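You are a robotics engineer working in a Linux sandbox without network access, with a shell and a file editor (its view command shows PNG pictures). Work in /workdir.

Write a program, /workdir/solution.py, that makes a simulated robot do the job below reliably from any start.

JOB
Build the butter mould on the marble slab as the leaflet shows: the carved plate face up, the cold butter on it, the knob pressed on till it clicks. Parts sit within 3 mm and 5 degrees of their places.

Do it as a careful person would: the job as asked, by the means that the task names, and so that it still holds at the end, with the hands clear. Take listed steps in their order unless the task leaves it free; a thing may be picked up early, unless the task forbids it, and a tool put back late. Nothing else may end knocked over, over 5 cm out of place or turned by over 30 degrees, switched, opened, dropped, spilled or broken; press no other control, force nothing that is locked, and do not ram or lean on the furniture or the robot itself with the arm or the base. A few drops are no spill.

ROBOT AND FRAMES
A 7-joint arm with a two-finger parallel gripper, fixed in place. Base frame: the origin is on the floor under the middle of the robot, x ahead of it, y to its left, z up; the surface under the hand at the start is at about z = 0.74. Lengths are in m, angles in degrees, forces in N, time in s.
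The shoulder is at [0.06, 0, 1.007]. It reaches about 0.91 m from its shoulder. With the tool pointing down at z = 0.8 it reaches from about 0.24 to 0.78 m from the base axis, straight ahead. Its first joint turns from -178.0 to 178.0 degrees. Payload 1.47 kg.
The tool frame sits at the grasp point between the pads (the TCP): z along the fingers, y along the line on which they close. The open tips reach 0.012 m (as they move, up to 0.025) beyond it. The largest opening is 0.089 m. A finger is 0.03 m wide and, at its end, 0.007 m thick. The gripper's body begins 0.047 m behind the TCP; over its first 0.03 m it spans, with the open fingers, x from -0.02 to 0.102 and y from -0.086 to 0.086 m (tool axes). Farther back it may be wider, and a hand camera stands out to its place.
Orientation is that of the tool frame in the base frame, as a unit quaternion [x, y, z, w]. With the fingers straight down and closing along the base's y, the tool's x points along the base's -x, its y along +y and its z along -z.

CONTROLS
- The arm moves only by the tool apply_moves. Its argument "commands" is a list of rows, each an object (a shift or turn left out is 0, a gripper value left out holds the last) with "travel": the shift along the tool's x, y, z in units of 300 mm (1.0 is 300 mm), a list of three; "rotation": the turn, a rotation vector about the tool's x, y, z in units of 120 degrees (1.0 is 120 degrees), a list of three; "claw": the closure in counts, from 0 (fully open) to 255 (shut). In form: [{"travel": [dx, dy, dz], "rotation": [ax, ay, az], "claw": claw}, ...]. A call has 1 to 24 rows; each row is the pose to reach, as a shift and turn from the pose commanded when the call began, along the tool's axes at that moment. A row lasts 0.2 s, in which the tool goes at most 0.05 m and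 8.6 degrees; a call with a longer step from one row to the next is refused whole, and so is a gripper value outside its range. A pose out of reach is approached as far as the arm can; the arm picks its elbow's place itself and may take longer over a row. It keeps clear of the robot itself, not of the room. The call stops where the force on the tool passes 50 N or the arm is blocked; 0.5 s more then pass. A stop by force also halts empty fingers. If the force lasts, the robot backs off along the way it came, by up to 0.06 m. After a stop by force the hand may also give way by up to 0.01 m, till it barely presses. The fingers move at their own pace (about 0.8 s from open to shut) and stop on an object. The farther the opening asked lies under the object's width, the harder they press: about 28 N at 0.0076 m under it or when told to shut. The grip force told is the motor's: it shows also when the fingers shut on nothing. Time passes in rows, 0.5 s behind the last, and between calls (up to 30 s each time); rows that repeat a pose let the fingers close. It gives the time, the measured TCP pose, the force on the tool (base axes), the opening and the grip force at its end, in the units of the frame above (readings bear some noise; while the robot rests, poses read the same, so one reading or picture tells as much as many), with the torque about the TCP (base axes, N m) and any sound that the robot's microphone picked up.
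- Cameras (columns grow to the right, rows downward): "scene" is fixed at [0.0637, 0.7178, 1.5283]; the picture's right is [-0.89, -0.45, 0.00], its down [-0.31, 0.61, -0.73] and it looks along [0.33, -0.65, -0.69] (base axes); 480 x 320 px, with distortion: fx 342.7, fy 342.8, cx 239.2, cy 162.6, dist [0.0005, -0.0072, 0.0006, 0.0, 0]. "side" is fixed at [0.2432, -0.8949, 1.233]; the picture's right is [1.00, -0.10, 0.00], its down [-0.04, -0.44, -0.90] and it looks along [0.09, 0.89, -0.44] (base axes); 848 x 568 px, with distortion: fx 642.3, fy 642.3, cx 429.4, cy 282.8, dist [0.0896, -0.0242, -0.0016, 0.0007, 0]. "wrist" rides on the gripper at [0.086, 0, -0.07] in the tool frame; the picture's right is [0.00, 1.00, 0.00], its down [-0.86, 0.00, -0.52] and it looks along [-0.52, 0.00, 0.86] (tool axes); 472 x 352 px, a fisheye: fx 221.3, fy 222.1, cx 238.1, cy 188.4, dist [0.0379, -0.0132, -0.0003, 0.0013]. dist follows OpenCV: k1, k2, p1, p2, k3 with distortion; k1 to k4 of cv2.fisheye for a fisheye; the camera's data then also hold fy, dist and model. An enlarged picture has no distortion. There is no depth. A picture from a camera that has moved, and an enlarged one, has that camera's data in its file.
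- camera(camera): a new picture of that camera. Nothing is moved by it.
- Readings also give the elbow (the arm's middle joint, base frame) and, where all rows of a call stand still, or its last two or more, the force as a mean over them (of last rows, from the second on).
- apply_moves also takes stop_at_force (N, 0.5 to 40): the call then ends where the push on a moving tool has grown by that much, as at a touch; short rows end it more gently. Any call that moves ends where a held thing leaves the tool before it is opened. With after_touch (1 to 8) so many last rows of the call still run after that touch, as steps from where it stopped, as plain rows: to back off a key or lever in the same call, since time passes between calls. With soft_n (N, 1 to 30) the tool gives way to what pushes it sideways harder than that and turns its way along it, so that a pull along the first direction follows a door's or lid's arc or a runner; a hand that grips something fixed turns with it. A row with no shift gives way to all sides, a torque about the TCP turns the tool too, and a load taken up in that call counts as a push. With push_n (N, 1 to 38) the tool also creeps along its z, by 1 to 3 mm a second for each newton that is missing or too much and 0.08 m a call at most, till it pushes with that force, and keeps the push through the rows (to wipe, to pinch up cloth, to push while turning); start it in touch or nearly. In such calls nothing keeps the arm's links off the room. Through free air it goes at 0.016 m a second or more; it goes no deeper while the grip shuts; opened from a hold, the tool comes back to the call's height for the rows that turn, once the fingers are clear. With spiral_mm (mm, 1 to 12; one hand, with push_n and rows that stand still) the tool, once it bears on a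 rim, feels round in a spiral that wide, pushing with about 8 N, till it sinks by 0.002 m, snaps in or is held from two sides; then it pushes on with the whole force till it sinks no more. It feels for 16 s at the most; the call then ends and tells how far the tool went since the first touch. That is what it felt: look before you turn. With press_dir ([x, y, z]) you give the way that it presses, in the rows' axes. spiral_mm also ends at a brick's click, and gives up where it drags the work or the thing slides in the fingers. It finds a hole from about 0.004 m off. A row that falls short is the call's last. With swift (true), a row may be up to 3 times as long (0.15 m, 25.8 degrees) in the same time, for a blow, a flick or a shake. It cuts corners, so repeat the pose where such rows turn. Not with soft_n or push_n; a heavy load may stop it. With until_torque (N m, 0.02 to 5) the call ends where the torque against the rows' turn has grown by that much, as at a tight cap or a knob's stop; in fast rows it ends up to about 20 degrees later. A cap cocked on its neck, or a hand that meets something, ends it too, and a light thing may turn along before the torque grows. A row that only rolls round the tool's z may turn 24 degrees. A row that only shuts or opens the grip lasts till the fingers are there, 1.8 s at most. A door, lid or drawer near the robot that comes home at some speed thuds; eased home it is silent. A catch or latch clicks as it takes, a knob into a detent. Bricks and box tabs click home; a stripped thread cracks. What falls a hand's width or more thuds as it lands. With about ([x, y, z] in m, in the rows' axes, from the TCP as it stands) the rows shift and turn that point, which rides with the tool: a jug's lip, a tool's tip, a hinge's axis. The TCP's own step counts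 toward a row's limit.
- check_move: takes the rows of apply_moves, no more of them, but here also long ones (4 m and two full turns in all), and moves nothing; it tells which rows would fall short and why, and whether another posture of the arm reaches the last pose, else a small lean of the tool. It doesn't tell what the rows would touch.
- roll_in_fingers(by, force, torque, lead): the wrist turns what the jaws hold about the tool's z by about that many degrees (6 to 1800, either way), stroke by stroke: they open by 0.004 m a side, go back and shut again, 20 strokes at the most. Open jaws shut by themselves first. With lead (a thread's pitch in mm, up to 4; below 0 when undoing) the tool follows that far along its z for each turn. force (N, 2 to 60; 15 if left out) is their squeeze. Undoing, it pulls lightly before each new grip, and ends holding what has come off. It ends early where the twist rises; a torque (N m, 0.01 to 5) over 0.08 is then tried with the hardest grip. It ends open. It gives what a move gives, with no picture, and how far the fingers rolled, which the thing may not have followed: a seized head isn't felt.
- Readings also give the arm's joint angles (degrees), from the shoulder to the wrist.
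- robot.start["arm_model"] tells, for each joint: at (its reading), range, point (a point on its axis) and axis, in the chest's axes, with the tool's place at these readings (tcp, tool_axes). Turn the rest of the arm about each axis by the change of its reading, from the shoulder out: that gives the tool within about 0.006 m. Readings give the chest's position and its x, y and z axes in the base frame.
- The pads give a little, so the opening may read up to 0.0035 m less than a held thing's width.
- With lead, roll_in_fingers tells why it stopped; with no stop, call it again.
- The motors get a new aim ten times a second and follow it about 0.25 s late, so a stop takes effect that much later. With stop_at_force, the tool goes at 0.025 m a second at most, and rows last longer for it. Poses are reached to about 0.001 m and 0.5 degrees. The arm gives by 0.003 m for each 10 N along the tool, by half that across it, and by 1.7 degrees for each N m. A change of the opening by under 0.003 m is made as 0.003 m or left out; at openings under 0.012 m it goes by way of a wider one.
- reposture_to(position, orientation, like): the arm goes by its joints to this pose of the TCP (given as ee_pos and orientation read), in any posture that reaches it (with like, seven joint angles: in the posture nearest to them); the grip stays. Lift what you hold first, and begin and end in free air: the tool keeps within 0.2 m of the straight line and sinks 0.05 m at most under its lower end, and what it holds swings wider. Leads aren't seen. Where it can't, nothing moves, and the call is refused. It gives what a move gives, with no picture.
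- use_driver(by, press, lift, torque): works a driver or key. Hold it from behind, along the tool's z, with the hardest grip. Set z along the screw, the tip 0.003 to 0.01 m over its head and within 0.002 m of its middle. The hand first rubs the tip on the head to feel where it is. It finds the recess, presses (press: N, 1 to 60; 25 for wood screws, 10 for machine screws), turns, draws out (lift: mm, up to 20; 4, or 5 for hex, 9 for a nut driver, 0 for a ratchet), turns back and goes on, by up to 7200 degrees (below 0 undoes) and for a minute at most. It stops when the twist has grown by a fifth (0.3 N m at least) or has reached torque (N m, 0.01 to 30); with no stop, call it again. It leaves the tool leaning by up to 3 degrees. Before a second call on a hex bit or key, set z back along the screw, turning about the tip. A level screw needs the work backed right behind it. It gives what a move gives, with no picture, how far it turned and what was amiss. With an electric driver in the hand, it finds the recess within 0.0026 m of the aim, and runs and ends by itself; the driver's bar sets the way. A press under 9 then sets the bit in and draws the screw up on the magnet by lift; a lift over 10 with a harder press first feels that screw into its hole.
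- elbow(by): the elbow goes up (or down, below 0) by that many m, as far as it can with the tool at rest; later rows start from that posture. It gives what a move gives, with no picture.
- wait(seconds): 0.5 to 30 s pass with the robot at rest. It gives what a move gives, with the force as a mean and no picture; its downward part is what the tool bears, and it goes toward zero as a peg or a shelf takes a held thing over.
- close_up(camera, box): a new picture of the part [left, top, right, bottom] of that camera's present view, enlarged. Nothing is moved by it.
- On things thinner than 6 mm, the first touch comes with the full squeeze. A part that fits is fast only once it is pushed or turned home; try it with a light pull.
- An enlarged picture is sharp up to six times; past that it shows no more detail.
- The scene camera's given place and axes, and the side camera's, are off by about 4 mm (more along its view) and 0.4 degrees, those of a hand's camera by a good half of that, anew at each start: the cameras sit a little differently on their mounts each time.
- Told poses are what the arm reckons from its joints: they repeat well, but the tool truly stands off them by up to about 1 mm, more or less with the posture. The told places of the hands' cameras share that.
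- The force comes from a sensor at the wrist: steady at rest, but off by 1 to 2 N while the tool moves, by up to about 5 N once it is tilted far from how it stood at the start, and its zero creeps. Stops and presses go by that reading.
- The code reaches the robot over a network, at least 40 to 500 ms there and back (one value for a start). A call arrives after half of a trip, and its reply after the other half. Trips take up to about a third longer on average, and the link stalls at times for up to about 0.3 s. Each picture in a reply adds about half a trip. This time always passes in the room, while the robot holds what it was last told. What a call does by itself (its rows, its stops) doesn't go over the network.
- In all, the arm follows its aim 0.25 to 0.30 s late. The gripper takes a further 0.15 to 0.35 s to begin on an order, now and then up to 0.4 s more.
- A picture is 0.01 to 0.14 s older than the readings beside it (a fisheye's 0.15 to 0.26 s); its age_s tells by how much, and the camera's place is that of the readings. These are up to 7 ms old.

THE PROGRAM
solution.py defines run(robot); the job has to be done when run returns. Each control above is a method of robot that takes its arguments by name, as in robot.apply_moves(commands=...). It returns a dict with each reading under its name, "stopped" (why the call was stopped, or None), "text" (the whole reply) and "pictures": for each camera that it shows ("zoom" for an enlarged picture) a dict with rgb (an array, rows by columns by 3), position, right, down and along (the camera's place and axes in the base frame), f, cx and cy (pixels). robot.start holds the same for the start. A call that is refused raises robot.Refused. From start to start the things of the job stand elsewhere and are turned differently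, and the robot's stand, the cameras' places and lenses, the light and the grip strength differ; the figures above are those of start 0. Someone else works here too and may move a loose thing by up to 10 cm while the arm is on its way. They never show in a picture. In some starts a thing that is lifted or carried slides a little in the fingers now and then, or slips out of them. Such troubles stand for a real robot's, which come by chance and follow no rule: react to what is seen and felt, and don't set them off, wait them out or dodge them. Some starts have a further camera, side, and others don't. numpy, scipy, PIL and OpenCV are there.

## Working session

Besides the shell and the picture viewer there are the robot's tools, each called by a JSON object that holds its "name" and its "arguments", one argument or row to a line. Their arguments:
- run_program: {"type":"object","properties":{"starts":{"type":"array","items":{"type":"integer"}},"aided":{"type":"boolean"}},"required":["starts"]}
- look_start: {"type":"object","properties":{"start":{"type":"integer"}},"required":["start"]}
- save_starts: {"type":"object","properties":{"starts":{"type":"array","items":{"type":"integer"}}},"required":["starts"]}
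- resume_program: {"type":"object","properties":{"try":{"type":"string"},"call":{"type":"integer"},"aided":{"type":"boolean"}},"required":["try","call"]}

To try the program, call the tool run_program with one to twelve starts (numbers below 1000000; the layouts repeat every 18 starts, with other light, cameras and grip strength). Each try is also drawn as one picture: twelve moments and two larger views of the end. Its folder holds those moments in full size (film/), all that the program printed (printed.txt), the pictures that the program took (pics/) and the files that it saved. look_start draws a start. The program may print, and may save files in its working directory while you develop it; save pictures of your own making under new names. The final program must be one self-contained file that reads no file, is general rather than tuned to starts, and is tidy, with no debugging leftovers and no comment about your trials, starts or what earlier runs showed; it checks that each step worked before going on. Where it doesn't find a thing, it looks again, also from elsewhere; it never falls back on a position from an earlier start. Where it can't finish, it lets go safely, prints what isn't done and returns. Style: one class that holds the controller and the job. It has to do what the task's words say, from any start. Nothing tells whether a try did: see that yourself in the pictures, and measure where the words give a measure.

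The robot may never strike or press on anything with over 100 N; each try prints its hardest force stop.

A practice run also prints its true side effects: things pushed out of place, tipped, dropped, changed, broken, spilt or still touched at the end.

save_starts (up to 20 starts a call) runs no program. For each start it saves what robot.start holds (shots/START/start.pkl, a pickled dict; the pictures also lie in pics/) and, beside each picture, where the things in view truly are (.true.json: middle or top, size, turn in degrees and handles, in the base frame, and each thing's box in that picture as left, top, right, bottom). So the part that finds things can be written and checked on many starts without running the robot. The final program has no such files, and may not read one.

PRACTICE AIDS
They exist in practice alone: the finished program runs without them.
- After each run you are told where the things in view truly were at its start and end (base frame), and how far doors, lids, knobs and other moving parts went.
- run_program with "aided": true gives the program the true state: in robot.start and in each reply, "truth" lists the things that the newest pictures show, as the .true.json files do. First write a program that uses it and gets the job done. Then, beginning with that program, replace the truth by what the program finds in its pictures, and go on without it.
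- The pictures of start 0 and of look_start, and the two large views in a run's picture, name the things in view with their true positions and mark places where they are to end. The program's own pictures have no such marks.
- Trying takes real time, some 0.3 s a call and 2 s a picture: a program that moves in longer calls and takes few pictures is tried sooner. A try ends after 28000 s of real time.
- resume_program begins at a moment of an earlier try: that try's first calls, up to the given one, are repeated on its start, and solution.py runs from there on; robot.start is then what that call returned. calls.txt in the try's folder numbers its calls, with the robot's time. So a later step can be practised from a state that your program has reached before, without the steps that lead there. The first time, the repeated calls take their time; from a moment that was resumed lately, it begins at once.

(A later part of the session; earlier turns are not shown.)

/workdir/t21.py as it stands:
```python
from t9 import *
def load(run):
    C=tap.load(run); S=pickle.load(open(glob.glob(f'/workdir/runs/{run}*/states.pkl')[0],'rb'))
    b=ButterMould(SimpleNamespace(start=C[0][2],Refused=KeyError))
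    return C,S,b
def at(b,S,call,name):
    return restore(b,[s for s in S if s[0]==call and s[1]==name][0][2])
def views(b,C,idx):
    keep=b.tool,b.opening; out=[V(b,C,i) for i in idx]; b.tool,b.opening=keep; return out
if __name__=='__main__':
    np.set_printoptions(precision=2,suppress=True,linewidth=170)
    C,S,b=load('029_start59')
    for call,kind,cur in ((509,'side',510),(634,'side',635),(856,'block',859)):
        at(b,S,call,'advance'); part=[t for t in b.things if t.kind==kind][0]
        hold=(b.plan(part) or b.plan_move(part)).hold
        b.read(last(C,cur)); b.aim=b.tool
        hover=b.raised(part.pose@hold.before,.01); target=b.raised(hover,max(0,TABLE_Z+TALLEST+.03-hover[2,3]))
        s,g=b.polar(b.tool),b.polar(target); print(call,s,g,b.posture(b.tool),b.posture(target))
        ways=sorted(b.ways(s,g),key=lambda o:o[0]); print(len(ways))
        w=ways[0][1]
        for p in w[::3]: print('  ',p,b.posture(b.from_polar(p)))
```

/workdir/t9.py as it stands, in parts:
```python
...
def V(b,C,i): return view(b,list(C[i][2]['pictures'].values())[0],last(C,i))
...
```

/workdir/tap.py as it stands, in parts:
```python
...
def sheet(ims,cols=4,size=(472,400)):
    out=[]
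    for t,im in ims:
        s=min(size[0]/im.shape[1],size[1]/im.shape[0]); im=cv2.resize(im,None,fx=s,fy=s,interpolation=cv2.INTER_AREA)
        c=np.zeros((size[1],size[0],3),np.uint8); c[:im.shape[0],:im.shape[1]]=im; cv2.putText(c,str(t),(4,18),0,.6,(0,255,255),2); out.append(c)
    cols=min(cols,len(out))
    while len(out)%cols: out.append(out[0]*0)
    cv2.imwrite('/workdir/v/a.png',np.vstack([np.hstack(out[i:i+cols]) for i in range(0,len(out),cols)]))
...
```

{"name": "run_program", "arguments": {
  "starts": [84,85,86,87,88,89,90,91,92,93,94,95],
  "aided": true
}}

```text
start 84: the program ran to its end; ended at 545 s after 295 calls; force stops 0; side effects: none; picture: runs/033_start84/film.png
truly, at the start (base frame, m): marble slab middle [0.409, 0.113, 0.761], turned -120.0 degrees; grooved side middle [0.328, 0.4, 0.773], turned -127.0 degrees; end board middle [0.539, 0.435, 0.773], turned -56.0 degrees; brass staple middle [0.627, -0.151, 0.752], turned -66.0 degrees; grooved side middle [0.415, 0.38, 0.773], turned -90.0 degrees; end board middle [0.575, 0.341, 0.773], turned -63.0 degrees; brass staple middle [0.7, -0.246, 0.752], turned -8.0 degrees; carved plate middle [0.307, -0.126, 0.746], turned -144.0 degrees; cold butter middle [0.27, -0.331, 0.764], turned -63.0 degrees; pressing block middle [0.437, -0.13, 0.756], turned -110.0 degrees; wooden knob middle [0.543, -0.133, 0.757], turned -57.0 degrees; staple rest middle [0.46, -0.26, 0.751], turned -90.0 degrees; butter tile middle [0.34, -0.27, 0.743], turned -90.0 degrees; leaflet middle [0.737, 0.109, 0.873], turned -89.0 degrees
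truly, at the end (base frame, m): marble slab middle [0.409, 0.113, 0.761], turned -120.0 degrees; grooved side middle [0.378, 0.13, 0.797], turned 60.0 degrees; end board middle [0.379, 0.062, 0.797], turned -120.0 degrees; brass staple middle [0.369, 0.046, 0.826], turned 60.0 degrees; grooved side middle [0.439, 0.096, 0.797], turned -120.0 degrees; end board middle [0.438, 0.164, 0.797], turned -120.0 degrees; brass staple middle [0.447, 0.181, 0.826], turned 61.0 degrees; carved plate middle [0.409, 0.113, 0.77], turned -120.0 degrees; cold butter middle [0.41, 0.112, 0.797], turned 61.0 degrees; pressing block middle [0.408, 0.112, 0.834], turned -120.0 degrees; wooden knob middle [0.408, 0.112, 0.859], turned -27.0 degrees; leaflet middle [0.737, 0.109, 0.873], turned -89.0 degrees; staple rest middle [0.46, -0.26, 0.751], turned -90.0 degrees; butter tile middle [0.34, -0.27, 0.743], turned -90.0 degrees
The butter mould is built.

start 85: the program ran to its end; ended at 457 s after 296 calls; force stops 0; side effects: none; picture: runs/033_start85/film.png
truly, at the start (base frame, m): marble slab middle [0.544, 0.106, 0.761], turned -166.0 degrees; grooved side middle [0.55, 0.393, 0.773], turned -52.0 degrees; end board middle [0.653, 0.308, 0.773], turned -127.0 degrees; brass staple middle [0.591, -0.065, 0.752], turned 110.0 degrees; grooved side middle [0.43, 0.324, 0.773], turned -68.0 degrees; end board middle [0.683, 0.252, 0.773], turned -84.0 degrees; brass staple middle [0.632, -0.26, 0.752], turned 1.0 degrees; carved plate middle [0.437, -0.126, 0.746], turned 168.0 degrees; cold butter middle [0.447, -0.282, 0.767], turned -12.0 degrees; pressing block middle [0.701, -0.198, 0.756], turned 86.0 degrees; wooden knob middle [0.582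, -0.169, 0.757], turned -141.0 degrees; butter tile middle [0.492, -0.271, 0.743], turned -87.0 degrees; staple rest middle [0.61, -0.36, 0.751], turned -90.0 degrees
truly, at the end (base frame, m): marble slab middle [0.544, 0.106, 0.761], turned -166.0 degrees; grooved side middle [0.536, 0.139, 0.797], turned 15.0 degrees; end board middle [0.487, 0.09, 0.797], turned -166.0 degrees; brass staple middle [0.62, 0.125, 0.826], turned -165.0 degrees; grooved side middle [0.553, 0.072, 0.797], turned -166.0 degrees; end board middle [0.602, 0.121, 0.797], turned -165.0 degrees; brass staple middle [0.469, 0.085, 0.826], turned 14.0 degrees; carved plate middle [0.544, 0.106, 0.77], turned -166.0 degrees; cold butter middle [0.544, 0.106, 0.797], turned 15.0 degrees; pressing block middle [0.544, 0.105, 0.834], turned -165.0 degrees; wooden knob middle [0.544, 0.105, 0.859], turned -99.0 degrees; leaflet middle [0.913, 0.052, 0.873], turned -89.0 degrees
The butter mould is built.

start 86: the program ran to its end; ended at 487 s after 292 calls; force stops 0; side effects: none; picture: runs/033_start86/film.png
truly, at the start (base frame, m): marble slab middle [0.43, 0.0, 0.761], turned -90.0 degrees; grooved side middle [0.415, 0.326, 0.773], turned -93.0 degrees; end board middle [0.564, 0.285, 0.773], turned -122.0 degrees; brass staple middle [0.295, -0.158, 0.752], turned 96.0 degrees; grooved side middle [0.281, 0.081, 0.773], turned 111.0 degrees; end board middle [0.497, 0.212, 0.773], turned -90.0 degrees; brass staple middle [0.571, -0.1, 0.752], turned 4.0 degrees; carved plate middle [0.521, -0.22, 0.746], turned -64.0 degrees; cold butter middle [0.291, -0.382, 0.767], turned -108.0 degrees; pressing block middle [0.668, -0.344, 0.756], turned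 -88.0 degrees; wooden knob middle [0.558, 0.097, 0.757], turned 57.0 degrees; leaflet middle [0.723, 0.029, 0.873], turned -90.0 degrees
truly, at the end (base frame, m): marble slab middle [0.43, 0.0, 0.761], turned -90.0 degrees; grooved side middle [0.465, -0.001, 0.797], turned -90.0 degrees; end board middle [0.429, -0.06, 0.797], turned -90.0 degrees; brass staple middle [0.43, -0.078, 0.826], turned -90.0 degrees; grooved side middle [0.395, 0.0, 0.797], turned 90.0 degrees; end board middle [0.429, 0.058, 0.797], turned -91.0 degrees; brass staple middle [0.429, 0.077, 0.826], turned 89.0 degrees; carved plate middle [0.43, 0.0, 0.77], turned -90.0 degrees; cold butter middle [0.43, 0.001, 0.797], turned -90.0 degrees; pressing block middle [0.429, -0.001, 0.834], turned -90.0 degrees; wooden knob middle [0.429, -0.001, 0.859], turned 57.0 degrees; leaflet middle [0.723, 0.029, 0.873], turned -90.0 degrees; staple rest middle [0.46, -0.36, 0.751], turned -90.0 degrees; butter tile middle [0.343, -0.361, 0.743], turned -118.0 degrees
The butter mould is built.

start 87: the program ran to its end; ended at 625 s after 332 calls; force stops 0; side effects: none; picture: runs/033_start87/film.png
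truly, at the start (base frame, m): marble slab middle [0.525, 0.043, 0.761], turned 76.0 degrees; grooved side middle [0.434, 0.31, 0.773], turned 60.0 degrees; end board middle [0.648, 0.274, 0.773], turned -122.0 degrees; brass staple middle [0.302, -0.243, 0.752], turned 150.0 degrees; grooved side middle [0.323, 0.291, 0.773], turned 101.0 degrees; end board middle [0.625, 0.219, 0.773], turned -93.0 degrees; brass staple middle [0.646, -0.243, 0.752], turned 172.0 degrees; carved plate middle [0.323, -0.108, 0.746], turned -79.0 degrees; cold butter middle [0.396, -0.327, 0.766], turned -116.0 degrees; pressing block middle [0.4, -0.17, 0.756], turned -89.0 degrees; wooden knob middle [0.34, 0.014, 0.757], turned 45.0 degrees
truly, at the end (base frame, m): marble slab middle [0.525, 0.043, 0.761], turned 76.0 degrees; grooved side middle [0.559, 0.035, 0.797], turned -105.0 degrees; end board middle [0.51, -0.014, 0.797], turned -105.0 degrees; brass staple middle [0.544, 0.12, 0.826], turned -105.0 degrees; grooved side middle [0.491, 0.052, 0.797], turned 76.0 degrees; end board middle [0.539, 0.101, 0.797], turned -105.0 degrees; brass staple middle [0.505, -0.031, 0.826], turned -105.0 degrees; carved plate middle [0.525, 0.044, 0.77], turned -104.0 degrees; cold butter middle [0.526, 0.043, 0.797], turned -104.0 degrees; pressing block middle [0.526, 0.044, 0.834], turned -105.0 degrees; wooden knob middle [0.526, 0.044, 0.859], turned 61.0 degrees; leaflet middle [0.808, -0.08, 0.873], turned -94.0 degrees; staple rest middle [0.51, -0.36, 0.751], turned -90.0 degrees
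Looking again: the plate is not where it was.
The butter mould is built.

start 88: the program ran to its end; ended at 481 s after 298 calls; force stops 0; side effects: none; picture: runs/033_start88/film.png
truly, at the start (base frame, m): marble slab middle [0.52, 0.062, 0.761], turned -167.0 degrees; grooved side middle [0.402, 0.35, 0.773], turned -169.0 degrees; end board middle [0.603, 0.435, 0.773], turned -124.0 degrees; brass staple middle [0.318, -0.004, 0.752], turned -56.0 degrees; grooved side middle [0.341, 0.158, 0.773], turned -87.0 degrees; end board middle [0.563, 0.335, 0.773], turned -100.0 degrees; brass staple middle [0.617, -0.36, 0.752], turned 136.0 degrees; carved plate middle [0.353, -0.147, 0.746], turned -33.0 degrees; cold butter middle [0.368, -0.306, 0.766], turned -135.0 degrees; pressing block middle [0.461, -0.14, 0.756], turned -97.0 degrees; wooden knob middle [0.598, -0.087, 0.757], turned -7.0 degrees
truly, at the end (base frame, m): marble slab middle [0.52, 0.062, 0.761], turned -167.0 degrees; grooved side middle [0.529, 0.028, 0.797], turned -167.0 degrees; end board middle [0.463, 0.049, 0.797], turned -167.0 degrees; brass staple middle [0.445, 0.045, 0.826], turned 14.0 degrees; grooved side middle [0.513, 0.096, 0.797], turned 13.0 degrees; end board middle [0.579, 0.076, 0.797], turned -167.0 degrees; brass staple middle [0.597, 0.08, 0.826], turned -167.0 degrees; carved plate middle [0.521, 0.063, 0.77], turned 13.0 degrees; cold butter middle [0.52, 0.062, 0.797], turned -167.0 degrees; pressing block middle [0.52, 0.063, 0.834], turned 13.0 degrees; wooden knob middle [0.52, 0.063, 0.859], turned 6.0 degrees; leaflet middle [0.82, 0.059, 0.873], turned -78.0 degrees; staple rest middle [0.51, -0.26, 0.751],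 turned -90.0 degrees
The butter mould is built.

start 89: the program ran to its end; ended at 706 s after 431 calls; force stops 0; side effects: none; picture: runs/033_start89/film.png
truly, at the start (base frame, m): marble slab middle [0.426, 0.035, 0.761], turned -8.0 degrees; grooved side middle [0.339, 0.285, 0.773], turned -103.0 degrees; end board middle [0.435, 0.368, 0.773], turned -108.0 degrees; brass staple middle [0.499, -0.444, 0.752], turned -126.0 degrees; grooved side middle [0.716, 0.259, 0.773], turned 125.0 degrees; end board middle [0.54, 0.239, 0.773], turned -100.0 degrees; brass staple middle [0.583, -0.455, 0.752], turned 11.0 degrees; carved plate middle [0.388, -0.164, 0.746], turned 137.0 degrees; cold butter middle [0.344, -0.422, 0.767], turned 149.0 degrees; pressing block middle [0.58, -0.171, 0.756], turned -76.0 degrees; wooden knob middle [0.483, -0.136, 0.757], turned 126.0 degrees; butter tile middle [0.388, -0.406, 0.743], turned -80.0 degrees; staple rest middle [0.51, -0.36, 0.751], turned -90.0 degrees
truly, at the end (base frame, m): marble slab middle [0.426, 0.035, 0.761], turned -8.0 degrees; grooved side middle [0.421, 0.0, 0.797], turned 172.0 degrees; end board middle [0.485, 0.027, 0.797], turned 172.0 degrees; brass staple middle [0.349, 0.046, 0.826], turned -8.0 degrees; grooved side middle [0.431, 0.069, 0.797], turned -8.0 degrees; end board middle [0.368, 0.042, 0.797], turned 172.0 degrees; brass staple middle [0.504, 0.025, 0.826], turned 172.0 degrees; carved plate middle [0.426, 0.035, 0.77], turned 172.0 degrees; cold butter middle [0.426, 0.035, 0.797], turned 172.0 degrees; pressing block middle [0.425, 0.035, 0.834], turned -8.0 degrees; wooden knob middle [0.425, 0.035, 0.859], turned 148.0 degrees
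Looking again: the staple is not where it was.
Looking again: the staple is not where it was.
The butter mould is built.

start 90: the program ran to its end; ended at 488 s after 294 calls; force stops 0; side effects: none; picture: runs/033_start90/film.png
truly, at the start (base frame, m): marble slab middle [0.471, 0.11, 0.761], turned 80.0 degrees; grooved side middle [0.311, 0.238, 0.773], turned 108.0 degrees; end board middle [0.624, 0.295, 0.773], turned -79.0 degrees; brass staple middle [0.555, -0.271, 0.752], turned -127.0 degrees; grooved side middle [0.519, 0.47, 0.773], turned 9.0 degrees; end board middle [0.543, 0.372, 0.773], turned -54.0 degrees; brass staple middle [0.287, -0.132, 0.752], turned -89.0 degrees; carved plate middle [0.505, -0.132, 0.746], turned 128.0 degrees; cold butter middle [0.342, -0.404, 0.765], turned 58.0 degrees; pressing block middle [0.304, 0.046, 0.756], turned -73.0 degrees; wooden knob middle [0.279, -0.06, 0.757], turned -127.0 degrees
truly, at the end (base frame, m): marble slab middle [0.471, 0.11, 0.761], turned 80.0 degrees; grooved side middle [0.436, 0.116, 0.797], turned 80.0 degrees; end board middle [0.481, 0.169, 0.797], turned 80.0 degrees; brass staple middle [0.457, 0.034, 0.826], turned -100.0 degrees; grooved side middle [0.505, 0.104, 0.797], turned -100.0 degrees; end board middle [0.46, 0.052, 0.797], turned -100.0 degrees; brass staple middle [0.484, 0.186, 0.826], turned -101.0 degrees; carved plate middle [0.47, 0.109, 0.77], turned 80.0 degrees; cold butter middle [0.472, 0.109, 0.797], turned 80.0 degrees; pressing block middle [0.471, 0.11, 0.834], turned -100.0 degrees; wooden knob middle [0.471, 0.11, 0.859], turned -107.0 degrees; leaflet middle [0.708, 0.04, 0.873], turned -84.0 degrees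; staple rest middle [0.46, -0.26, 0.751], turned -90.0 degrees
The butter mould is built.

start 91: the program ran to its end; ended at 540 s after 295 calls; force stops 0; side effects: none; picture: runs/033_start91/film.png
truly, at the start (base frame, m): marble slab middle [0.253, 0.358, 0.761], turned 126.0 degrees; grooved side middle [0.009, 0.518, 0.773], turned -60.0 degrees; end board middle [0.118, 0.72, 0.773], turned -6.0 degrees; brass staple middle [0.41, 0.435, 0.752], turned 176.0 degrees; grooved side middle [0.231, 0.617, 0.773], turned -137.0 degrees; end board middle [0.089, 0.644, 0.773], turned -58.0 degrees; brass staple middle [0.661, 0.308, 0.752], turned 57.0 degrees; carved plate middle [0.382, 0.118, 0.746], turned 142.0 degrees; cold butter middle [0.553, 0.098, 0.767], turned -150.0 degrees; pressing block middle [0.34, 0.573, 0.756], turned 114.0 degrees; wooden knob middle [0.512, 0.388, 0.757], turned -157.0 degrees; staple rest middle [0.58, 0.212, 0.751], turned -45.0 degrees; butter tile middle [0.53, 0.124, 0.743], turned -57.0 degrees; leaflet middle [0.437, 0.715, 0.873], turned -45.0 degrees
truly, at the end (base frame, m): marble slab middle [0.253, 0.358, 0.761], turned 126.0 degrees; grooved side middle [0.281, 0.379, 0.797], turned -54.0 degrees; end board middle [0.289, 0.311, 0.797], turned -54.0 degrees; brass staple middle [0.299, 0.295, 0.826], turned 126.0 degrees; grooved side middle [0.225, 0.338, 0.797], turned 126.0 degrees; end board middle [0.219, 0.406, 0.797], turned -54.0 degrees; brass staple middle [0.207, 0.421, 0.826], turned 126.0 degrees; carved plate middle [0.254, 0.359, 0.77], turned 126.0 degrees; cold butter middle [0.254, 0.359, 0.797], turned -54.0 degrees; pressing block middle [0.253,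 0.357, 0.834], turned 126.0 degrees; wooden knob middle [0.253, 0.357, 0.859], turned -150.0 degrees
The butter mould is built.

start 92: the program ran to its end; ended at 389 s after 232 calls; force stops 0; side effects: none; picture: runs/033_start92/film.png
truly, at the start (base frame, m): marble slab middle [0.529, -0.078, 0.761], turned 1.0 degrees; grooved side middle [0.486, 0.152, 0.773], turned 48.0 degrees; end board middle [0.599, 0.105, 0.773], turned -93.0 degrees; brass staple middle [0.551, -0.228, 0.752], turned 72.0 degrees; grooved side middle [0.439, 0.324, 0.773], turned 134.0 degrees; end board middle [0.575, 0.029, 0.773], turned -85.0 degrees; brass staple middle [0.654, -0.346, 0.752], turned -125.0 degrees; carved plate middle [0.445, -0.333, 0.746], turned 30.0 degrees; cold butter middle [0.411, -0.55, 0.766], turned 46.0 degrees; pressing block middle [0.544, -0.338, 0.756], turned -89.0 degrees; wooden knob middle [0.363, -0.231, 0.757], turned 168.0 degrees; butter tile middle [0.426, -0.478, 0.743], turned -87.0 degrees; staple rest middle [0.56, -0.46, 0.751], turned -90.0 degrees
truly, at the end (base frame, m): marble slab middle [0.529, -0.078, 0.761], turned 1.0 degrees; grooved side middle [0.529, -0.043, 0.797], turned 1.0 degrees; end board middle [0.471, -0.079, 0.797], turned -179.0 degrees; brass staple middle [0.452, -0.079, 0.826], turned 1.0 degrees; grooved side middle [0.53, -0.113, 0.797], turned -179.0 degrees; end board middle [0.588, -0.078, 0.797], turned -179.0 degrees; brass staple middle [0.693, -0.428, 0.752], turned 33.0 degrees; carved plate middle [0.529, -0.078, 0.77], turned 1.0 degrees; cold butter middle [0.529, -0.078, 0.797], turned -179.0 degrees; pressing block middle [0.544, -0.338, 0.756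], turned -89.0 degrees; wooden knob middle [0.363, -0.231, 0.757], turned 168.0 degrees; leaflet middle [0.846, -0.01, 0.873], turned -83.0 degrees
Looking again: the staple is not where it was.
Not done: staple, block, knob (the staple can't be taken where it lies).

start 93: the program ran to its end; ended at 462 s after 306 calls; force stops 0; side effects: none; picture: runs/033_start93/film.png
truly, at the start (base frame, m): marble slab middle [0.446, 0.06, 0.761], turned 176.0 degrees; grooved side middle [0.332, 0.28, 0.773], turned 81.0 degrees; end board middle [0.563, 0.308, 0.773], turned -70.0 degrees; brass staple middle [0.41, -0.171, 0.752], turned -59.0 degrees; grooved side middle [0.577, 0.403, 0.773], turned 175.0 degrees; end board middle [0.458, 0.203, 0.773], turned -70.0 degrees; brass staple middle [0.343, -0.388, 0.756], turned -105.0 degrees; carved plate middle [0.31, -0.126, 0.746], turned 89.0 degrees; cold butter middle [0.669, -0.318, 0.761], turned 86.0 degrees; pressing block middle [0.538, -0.347, 0.756], turned 101.0 degrees; wooden knob middle [0.278, -0.237, 0.757], turned 69.0 degrees; staple rest middle [0.46, -0.36, 0.751], turned -90.0 degrees; butter tile middle [0.358, -0.404, 0.743], turned -93.0 degrees; leaflet middle [0.768, 0.017, 0.873], turned -77.0 degrees
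truly, at the end (base frame, m): marble slab middle [0.446, 0.06, 0.761], turned 176.0 degrees; grooved side middle [0.449, 0.095, 0.797], turned -4.0 degrees; end board middle [0.506, 0.056, 0.797], turned 176.0 degrees; brass staple middle [0.368, 0.066, 0.826], turned -3.0 degrees; grooved side middle [0.444, 0.025, 0.797], turned 175.0 degrees; end board middle [0.388, 0.065, 0.797], turned -4.0 degrees; brass staple middle [0.524, 0.054, 0.826], turned -5.0 degrees; carved plate middle [0.445, 0.06, 0.77], turned 176.0 degrees; cold butter middle [0.445, 0.061, 0.797], turned 176.0 degrees; pressing block middle [0.446, 0.06, 0.834], turned 176.0 degrees; wooden knob middle [0.446, 0.06, 0.859], turned 124.0 degrees; leaflet middle [0.768, 0.017, 0.873], turned -77.0 degrees
The butter mould is built.

start 94: the program ran to its end; ended at 913 s after 498 calls; force stops 0; side effects: none; picture: runs/033_start94/film.png
truly, at the start (base frame, m): marble slab middle [0.463, 0.092, 0.761], turned -16.0 degrees; grooved side middle [0.426, 0.353, 0.773], turned -86.0 degrees; end board middle [0.63, 0.251, 0.773], turned -61.0 degrees; brass staple middle [0.642, -0.114, 0.752], turned -3.0 degrees; grooved side middle [0.338, 0.326, 0.773], turned -107.0 degrees; end board middle [0.51, 0.297, 0.773], turned -102.0 degrees; brass staple middle [0.552, -0.426, 0.752], turned -61.0 degrees; carved plate middle [0.393, -0.115, 0.746], turned -62.0 degrees; cold butter middle [0.3, -0.355, 0.765], turned 92.0 degrees; pressing block middle [0.517, -0.16, 0.756], turned -40.0 degrees; wooden knob middle [0.687, -0.345, 0.757], turned 109.0 degrees; staple rest middle [0.51, -0.31, 0.751], turned -90.0 degrees; butter tile middle [0.352, -0.315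, 0.743], turned -86.0 degrees; leaflet middle [0.791, -0.035, 0.873], turned -89.0 degrees
truly, at the end (base frame, m): marble slab middle [0.463, 0.092, 0.761], turned -16.0 degrees; grooved side middle [0.473, 0.125, 0.797], turned -16.0 degrees; end board middle [0.407, 0.108, 0.797], turned -17.0 degrees; brass staple middle [0.388, 0.114, 0.826], turned -16.0 degrees; grooved side middle [0.454, 0.058, 0.797], turned 164.0 degrees; end board middle [0.521, 0.075, 0.797], turned 164.0 degrees; brass staple middle [0.538, 0.07, 0.826], turned -16.0 degrees; carved plate middle [0.463, 0.092, 0.77], turned -17.0 degrees; cold butter middle [0.463, 0.092, 0.797], turned 164.0 degrees; pressing block middle [0.463, 0.092, 0.834], turned -16.0 degrees; wooden knob middle [0.463, 0.092, 0.859], turned 156.0 degrees; leaflet middle [0.791, -0.035, 0.873], turned -89.0 degrees
Looking again: the end slipped out of the fingers.
Looking again: the end slipped out of the fingers.
Looking again: the end slipped out of the fingers.
Looking again: the block slipped out of the fingers.
The butter mould is built.

start 95: the program ran to its end; ended at 711 s after 391 calls; force stops 0; side effects: none; picture: runs/033_start95/film.png
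truly, at the start (base frame, m): marble slab middle [0.55, 0.002, 0.761], turned -111.0 degrees; grooved side middle [0.367, 0.014, 0.773], turned 97.0 degrees; end board middle [0.589, 0.299, 0.773], turned -83.0 degrees; brass staple middle [0.473, -0.49, 0.756], turned -175.0 degrees; grooved side middle [0.431, 0.216, 0.773], turned 20.0 degrees; end board middle [0.591, 0.194, 0.773], turned -101.0 degrees; brass staple middle [0.676, -0.298, 0.752], turned 99.0 degrees; carved plate middle [0.477, -0.278, 0.746], turned 41.0 degrees; cold butter middle [0.351, -0.453, 0.761], turned 88.0 degrees; pressing block middle [0.756, -0.376, 0.756], turned -178.0 degrees; wooden knob middle [0.607, -0.202, 0.757], turned -143.0 degrees; leaflet middle [0.871, -0.103, 0.873], turned -86.0 degrees
truly, at the end (base frame, m): marble slab middle [0.55, 0.002, 0.761], turned -111.0 degrees; grooved side middle [0.517, 0.015, 0.797], turned 69.0 degrees; end board middle [0.528, -0.053, 0.797], turned -110.0 degrees; brass staple middle [0.577, 0.076, 0.826], turned -110.0 degrees; grooved side middle [0.583, -0.01, 0.797], turned -111.0 degrees; end board middle [0.57, 0.058, 0.797], turned -111.0 degrees; brass staple middle [0.522, -0.07, 0.826], turned 70.0 degrees; carved plate middle [0.549, 0.003, 0.77], turned 69.0 degrees; cold butter middle [0.55, 0.003, 0.797], turned 69.0 degrees; pressing block middle [0.55, 0.003, 0.834], turned -111.0 degrees; wooden knob middle [0.55, 0.003, 0.859], turned -133.0 degrees; leaflet middle [0.871, -0.103, 0.873], turned -86.0 degrees; staple rest middle [0.56, -0.41, 0.751], turned -90.0 degrees
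Looking again: the staple slipped out of the fingers.
The butter mould is built.
```

```bash
cd /workdir && grep -v "member" runs/033_start92/log.txt | tail -32 | cut -c1-200; echo; grep -v "member\|review" runs/033_start89/log.txt | sed -n '/PLAN staple/,/PLAN block/p' | cut -c1-170 | head -70
```

```text
 175 mould 0.822 [-0.27 0.11 0.05 0.05 0.02 0.17]
 178 lowered 8.5 0.53 8.56 [-0.4, -0.2, -0.4]
 182 mould 0.828 [0.16 -0.37 0.03 -0.00 -0.03 -0.10]
 182 inspect end 0.911 [0.03 -0.62 0.73 0.08 0.38 0.28]
 182 BUILT end 0.764 0.727 False
 182 PLAN staple 0.127 [-0.00 -0.00 37.12 0.00 180.00 0.00] 0.032 0 0
 184   review staple 113 0.868 0.346
 184   review staple 112 0.833 0.336
 184   review block 122 0.883 0.312
 184   review knob 58 0.778 0.379
 187 refit staple 0.895 [-0.68 0.74 -0.02 0.01 -0.00 0.03]
 189 refit staple 0.00159 [-0.95 -4.47 -0.00 0.00 -0.00 -0.13]
 189 INTERRUPTED the staple is not where it was
 194 elbow [-22.2, 36.8, -19.4, 69.1, 11.8, 76.1, 124.7] None
 201   review staple 448 0.728 0.295
 201   review rest 427 0.67 0.293
 201   review block 621 0.691 0.293
 201   review knob 152 0.695 0.354
 201 locate staple 0.05/-114 0.68/105 0.68/106 0.70/101 0.70/101 0.67/99 0.72/117 0.59/50 0.64/91 0.63/88 0.51/21
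 209 located staple 0.793 410 [692.89 -428.45 735.82] [0.01 0.09 1.00]
 209 PLAN staple 0.147 [-0.00 -0.00 37.12 0.00 180.00 0.00] 0.032 0 0
 213 refit staple 0.815 [-0.61 -0.86 0.02 0.00 -0.02 0.33]
 215 refit staple 0.927 [0.23 1.01 -0.04 -0.00 -0.01 -0.03]
 219 grip 14.1 10
 220 held 0.844 [0.02 0.11 -0.30 -0.00 -0.11 0.03]
 224 held 0.895 [0.12 -0.07 -0.29 -0.01 -0.23 0.01]
 224 mould 0.85 [0.11 0.34 0.27 -0.00 0.10 -0.04]
 227 lowered 5.5 0.258 5.15 [-0.8, 0.0, -1.3]
 231 mould 0.833 [0.03 0.13 -0.43 0.01 0.05 0.03]
 231 inspect staple 0.874 [-0.11 -0.10 -0.24 0.01 -0.25 0.41]
 231 BUILT staple 0.417 -0.239 False
cpu 48

 206 PLAN staple 0.111 [-0.00 -0.00 37.12 0.00 180.00 0.00] 0.032 0 180
 211 refit staple 0.935 [-1.65 -0.49 -0.01 0.00 -0.01 -0.42]
 213 refit staple 0.16 [-1.21 -4.91 0.00 0.00 0.00 -9.02]
 213 INTERRUPTED the staple is not where it was
 223 locate staple 0.23/-52 0.85/147 0.63/35 0.83/151 0.73/118 0.74/113 0.80/127 0.75/125 0.64/92 0.63/85 0.75/127
 231 located staple 0.898 438 [588.22 -390.24 736.30] [0.01 0.06 1.00]
 231 PLAN staple 0.711 [-0.00 -0.00 37.12 0.00 180.00 0.00] 0.026 1 0
 235 refit staple 0.899 [-1.86 -0.14 -0.06 0.01 0.02 0.34]
 237 refit staple 0.932 [0.07 0.40 0.01 -0.00 -0.03 -0.01]
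 241 grip 13.9 12.2
 242 held 0.847 [-0.09 -0.57 -0.50 0.00 0.20 0.11]
 247 held 0.872 [0.05 0.28 -0.11 0.00 -0.16 -0.13]
 247 mould 0.85 [0.39 -1.28 0.24 0.12 -0.05 -0.00]
 250 stopped stopped in row 3: the force on the tool changed by [0.3499, 0.0469, 0.8651] [-0.5, -0.3, 0.2]
 250 lowered 6 0.907 14.5 [-0.5, -0.3, 0.2]
 251 lowered 6 0.87 6.07 [0.0, -0.2, -0.9]
 255 mould 0.856 [0.10 0.16 -0.17 0.06 -0.04 0.12]
 255 inspect staple 0.912 [-0.12 -0.23 0.19 0.01 0.11 0.21]
 255 BUILT staple 0.394 0.192 False
 255 MOVE staple 5.62 [-0.00 0.00 47.66 180.00 0.00 0.00] 0.032 [0.00 0.00 1.00] [374.80 -210.10]
 258 refit staple 0.931 [0.12 0.62 0.01 0.32 0.67 -0.15]
 260 refit staple 0.911 [-0.11 -0.59 -0.00 -1.24 0.03 0.05]
 264 grip 13.9 16.9
 265 held 0.847 [0.04 0.13 -0.64 0.00 -0.04 0.03]
 270 held 0.841 [-0.15 -0.09 0.29 -0.00 0.27 -0.04]
 272 put down [0.54 -0.25 -3.94 -0.00 0.12 -0.01] [-0.1, 0.0, -0.9]
 275 refit staple 0.492 [4.36 -1.13 -0.01 0.00 0.00 -0.00]
 275 INTERRUPTED the staple is not where it was
 287 elbow [-17.1, -28.5, 13.6, 142.8, 7.2, 65.2, 121.4] None
 294 locate staple 0.84/161 0.83/158 0.32/-26 0.83/159 0.83/160 0.83/157 0.61/81 0.62/86 0.79/136 0.77/135 0.77/138
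 302 located staple 0.776 415 [375.25 -210.76 752.30] [0.00 -0.03 -1.00]
 302 MOVE staple 44.8 [-2.83 0.00 -6.92 46.59 0.00 173.87] 0.032 [-1.00 0.00 0.00] [385.63 -203.85]
 305 refit staple 0.916 [-0.49 0.23 0.03 -0.01 -0.00 -0.04]
 307 refit staple 0.921 [-0.71 -0.33 0.11 -0.00 0.01 0.01]
 311 grip 13.9 17.5
 312 held 0.882 [0.01 0.62 0.01 0.02 -0.18 0.06]
 317 held 0.889 [0.82 -0.45 0.69 0.01 0.04 -0.11]
 319 stopped stopped in row 7: the force on the tool changed by [0.3922, -0.1999, 0.7878] [-0.5, 0.4, 1.4]
 319 put down [-0.24 0.07 0.25 -0.15 -0.19 0.05] [-0.5, 0.4, 1.4]
 322 refit staple 0.924 [0.02 0.33 0.08 -0.07 0.00 -0.17]
 322 MOVE staple 6.59 [-6.83 0.00 32.33 0.00 150.00 0.00] 0.032 [0.00 0.00 1.00] [374.80 -210.10]
 327 refit staple 0.907 [-0.01 0.02 -1.09 0.09 -0.05 0.10]
 329 refit staple 0.927 [0.05 -0.33 0.09 -0.56 -0.03 0.08]
 333 grip 13.9 17.3
 334 held 0.871 [-0.23 -0.40 -0.35 0.01 0.08 0.07]
 339 held 0.911 [-0.27 -0.10 0.07 -0.11 -0.12 -0.09]
 341 stopped stopped in row 8: the force on the tool changed by [0.3757, -0.2038, 0.7717] [0.6, 1.6, -0.1]
 341 put down [-0.08 0.30 -0.46 -0.28 -0.02 0.02] [0.6, 1.6, -0.1]
 344 refit staple 0.939 [0.01 0.74 -0.10 -0.00 0.01 0.01]
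 344 PLAN staple 0.0779 [0.00 0.00 37.12 180.00 0.00 0.00] 0.032 0 0
 348 refit staple 0.938 [0.48 -0.05 0.07 -0.00 0.03 0.16]
 350 refit staple 0.939 [0.26 -0.07 0.01 0.00 0.02 -0.07]
 354 grip 13.9 12.3
 355 held 0.849 [-0.00 0.47 0.40 -0.00 0.07 0.05]
 360 held 0.884 [-0.08 -0.25 -0.21 -0.00 0.31 -0.04]
 360 mould 0.879 [-0.24 0.88 -0.25 0.02 0.00 0.11]
 363 lowered 6.5 0.358 6.83 [0.0, 0.0, -1.1]
 367 mould 0.859 [0.48 -0.04 0.29 0.01 -0.04 0.01]
 367 inspect staple 0.913 [-0.35 0.05 1.17 0.00 0.20 0.15]
 367 BUILT staple 0.367 1.17 False
 367 PLAN block 0.0776 [-0.00 -0.00 36.62 0.00 180.00 0.00] 0.068 0 0
```

View /workdir/runs/033_start92/film.png

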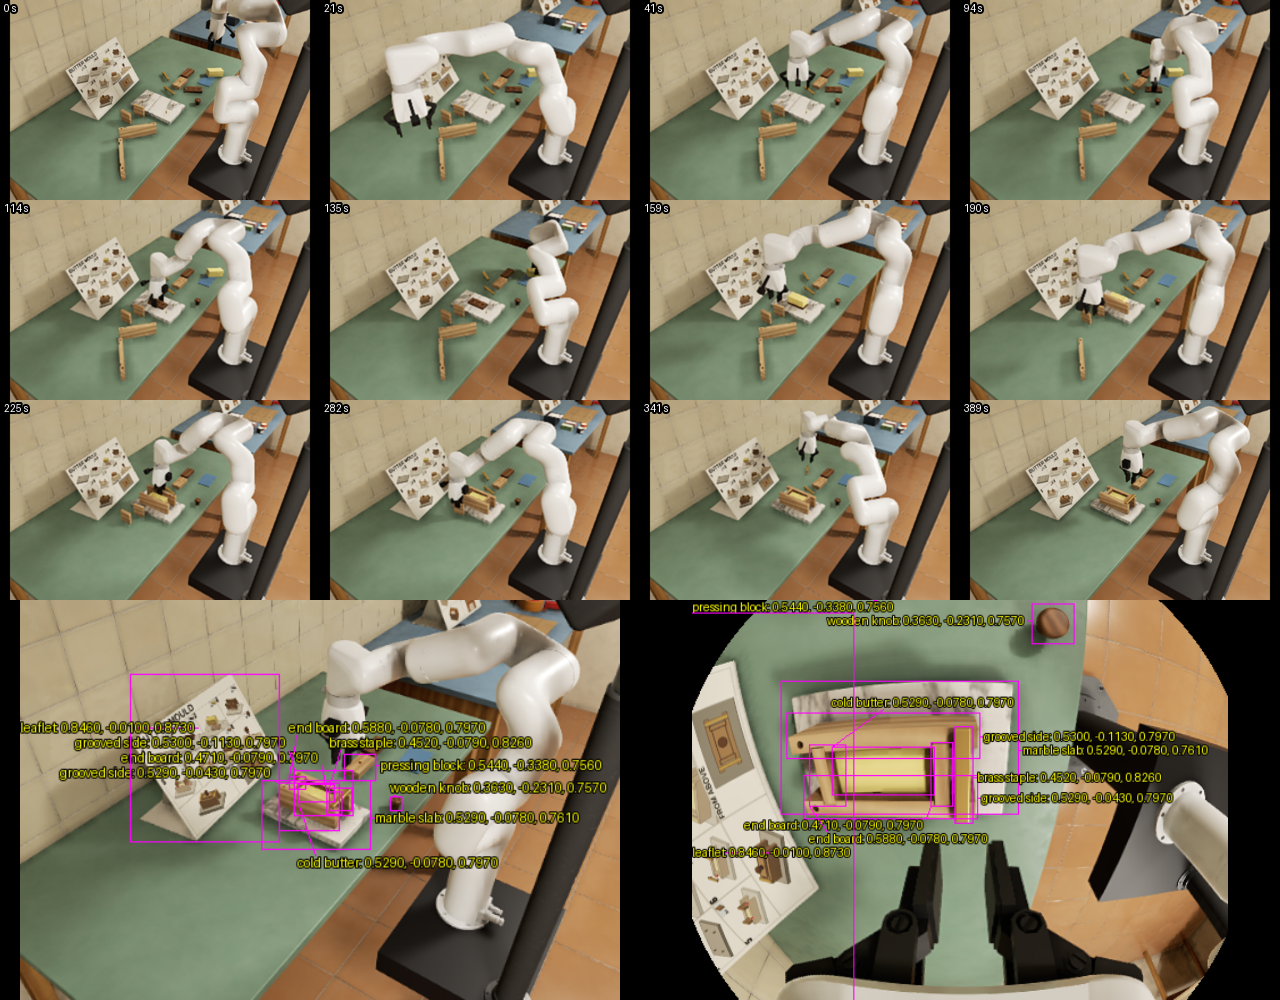

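```bash
cd /workdir && cat > t44.py <<'EOF'
from t21 import *
np.set_printoptions(precision=2,suppress=True,linewidth=190)
ims=[]
for run,rng in (('033_start92',range(186,210)),('033_start89',range(210,232))):
    C,S,b=load(run); b.tied=1
    for i in rng:
        if C[i][0] in('camera','close_up'):
            print(run,i,[(t['centre'],t['tilt'],t['foot_top_z'],t['yaw']) for t in C[i][2].get('truth',[]) if 'brass' in t['name']])
    idx=[i for i in rng if C[i][0]=='close_up']
    for i in idx[:2]+idx[-2:]:
        ims.append((i,V(b,C,i).picture['rgb'][...,::-1]))
tap.sheet(ims,cols=4,size=(400,400))
EOF
python3 t44.py
```

```text
033_start92 187 [([0.551, -0.228, 0.752], 0, [0.74, 0.765], 72.0), ([0.654, -0.346, 0.752], 0, [0.74, 0.765], -125.0)]
033_start92 189 [([0.551, -0.228, 0.752], 0, [0.74, 0.765], 72.0), ([0.693, -0.428, 0.752], 180, [0.74, 0.765], 33.0)]
033_start92 195 [([0.551, -0.228, 0.752], 0, [0.74, 0.765], 72.0), ([0.693, -0.428, 0.752], 180, [0.74, 0.765], 33.0)]
033_start92 197 [([0.551, -0.228, 0.752], 0, [0.74, 0.765], 72.0), ([0.693, -0.428, 0.752], 180, [0.74, 0.765], 33.0)]
033_start92 199 [([0.551, -0.228, 0.752], 0, [0.74, 0.765], 72.0), ([0.693, -0.428, 0.752], 180, [0.74, 0.765], 33.0)]
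033_start92 201 [([0.551, -0.228, 0.752], 0, [0.74, 0.765], 72.0), ([0.693, -0.428, 0.752], 180, [0.74, 0.765], 33.0)]
033_start92 203 [([0.551, -0.228, 0.752], 0, [0.74, 0.765], 72.0), ([0.693, -0.428, 0.752], 180, [0.74, 0.765], 33.0)]
033_start92 205 [([0.551, -0.228, 0.752], 0, [0.74, 0.765], 72.0), ([0.693, -0.428, 0.752], 180, [0.74, 0.765], 33.0)]
033_start92 207 [([0.551, -0.228, 0.752], 0, [0.74, 0.765], 72.0), ([0.693, -0.428, 0.752], 180, [0.74, 0.765], 33.0)]
033_start92 209 [([0.551, -0.228, 0.752], 0, [0.74, 0.765], 72.0), ([0.693, -0.428, 0.752], 180, [0.74, 0.765], 33.0)]
033_start89 211 [([0.499, -0.444, 0.752], 0, [0.74, 0.765], -126.0), ([0.583, -0.455, 0.752], 0, [0.74, 0.765], 11.0)]
033_start89 213 [([0.499, -0.444, 0.752], 0, [0.74, 0.765], -126.0), ([0.588, -0.391, 0.752], 180, [0.74, 0.765], 174.0)]
033_start89 217 [([0.499, -0.444, 0.752], 0, [0.74, 0.765], -126.0), ([0.588, -0.391, 0.752], 180, [0.74, 0.765], 174.0)]
033_start89 219 [([0.499, -0.444, 0.752], 0, [0.74, 0.765], -126.0), ([0.588, -0.391, 0.752], 180, [0.74, 0.765], 174.0)]
033_start89 221 [([0.499, -0.444, 0.752], 0, [0.74, 0.765], -126.0), ([0.588, -0.391, 0.752], 180, [0.74, 0.765], 174.0)]
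033_start89 223 [([0.499, -0.444, 0.752], 0, [0.74, 0.765], -126.0), ([0.588, -0.391, 0.752], 180, [0.74, 0.765], 174.0)]
033_start89 225 [([0.499, -0.444, 0.752], 0, [0.74, 0.765], -126.0), ([0.588, -0.391, 0.752], 180, [0.74, 0.765], 174.0)]
033_start89 227 [([0.499, -0.444, 0.752], 0, [0.74, 0.765], -126.0), ([0.588, -0.391, 0.752], 180, [0.74, 0.765], 174.0)]
033_start89 229 [([0.499, -0.444, 0.752], 0, [0.74, 0.765], -126.0), ([0.588, -0.391, 0.752], 180, [0.74, 0.765], 174.0)]
033_start89 231 [([0.499, -0.444, 0.752], 0, [0.74, 0.765], -126.0), ([0.588, -0.391, 0.752], 180, [0.74, 0.765], 174.0)]
```

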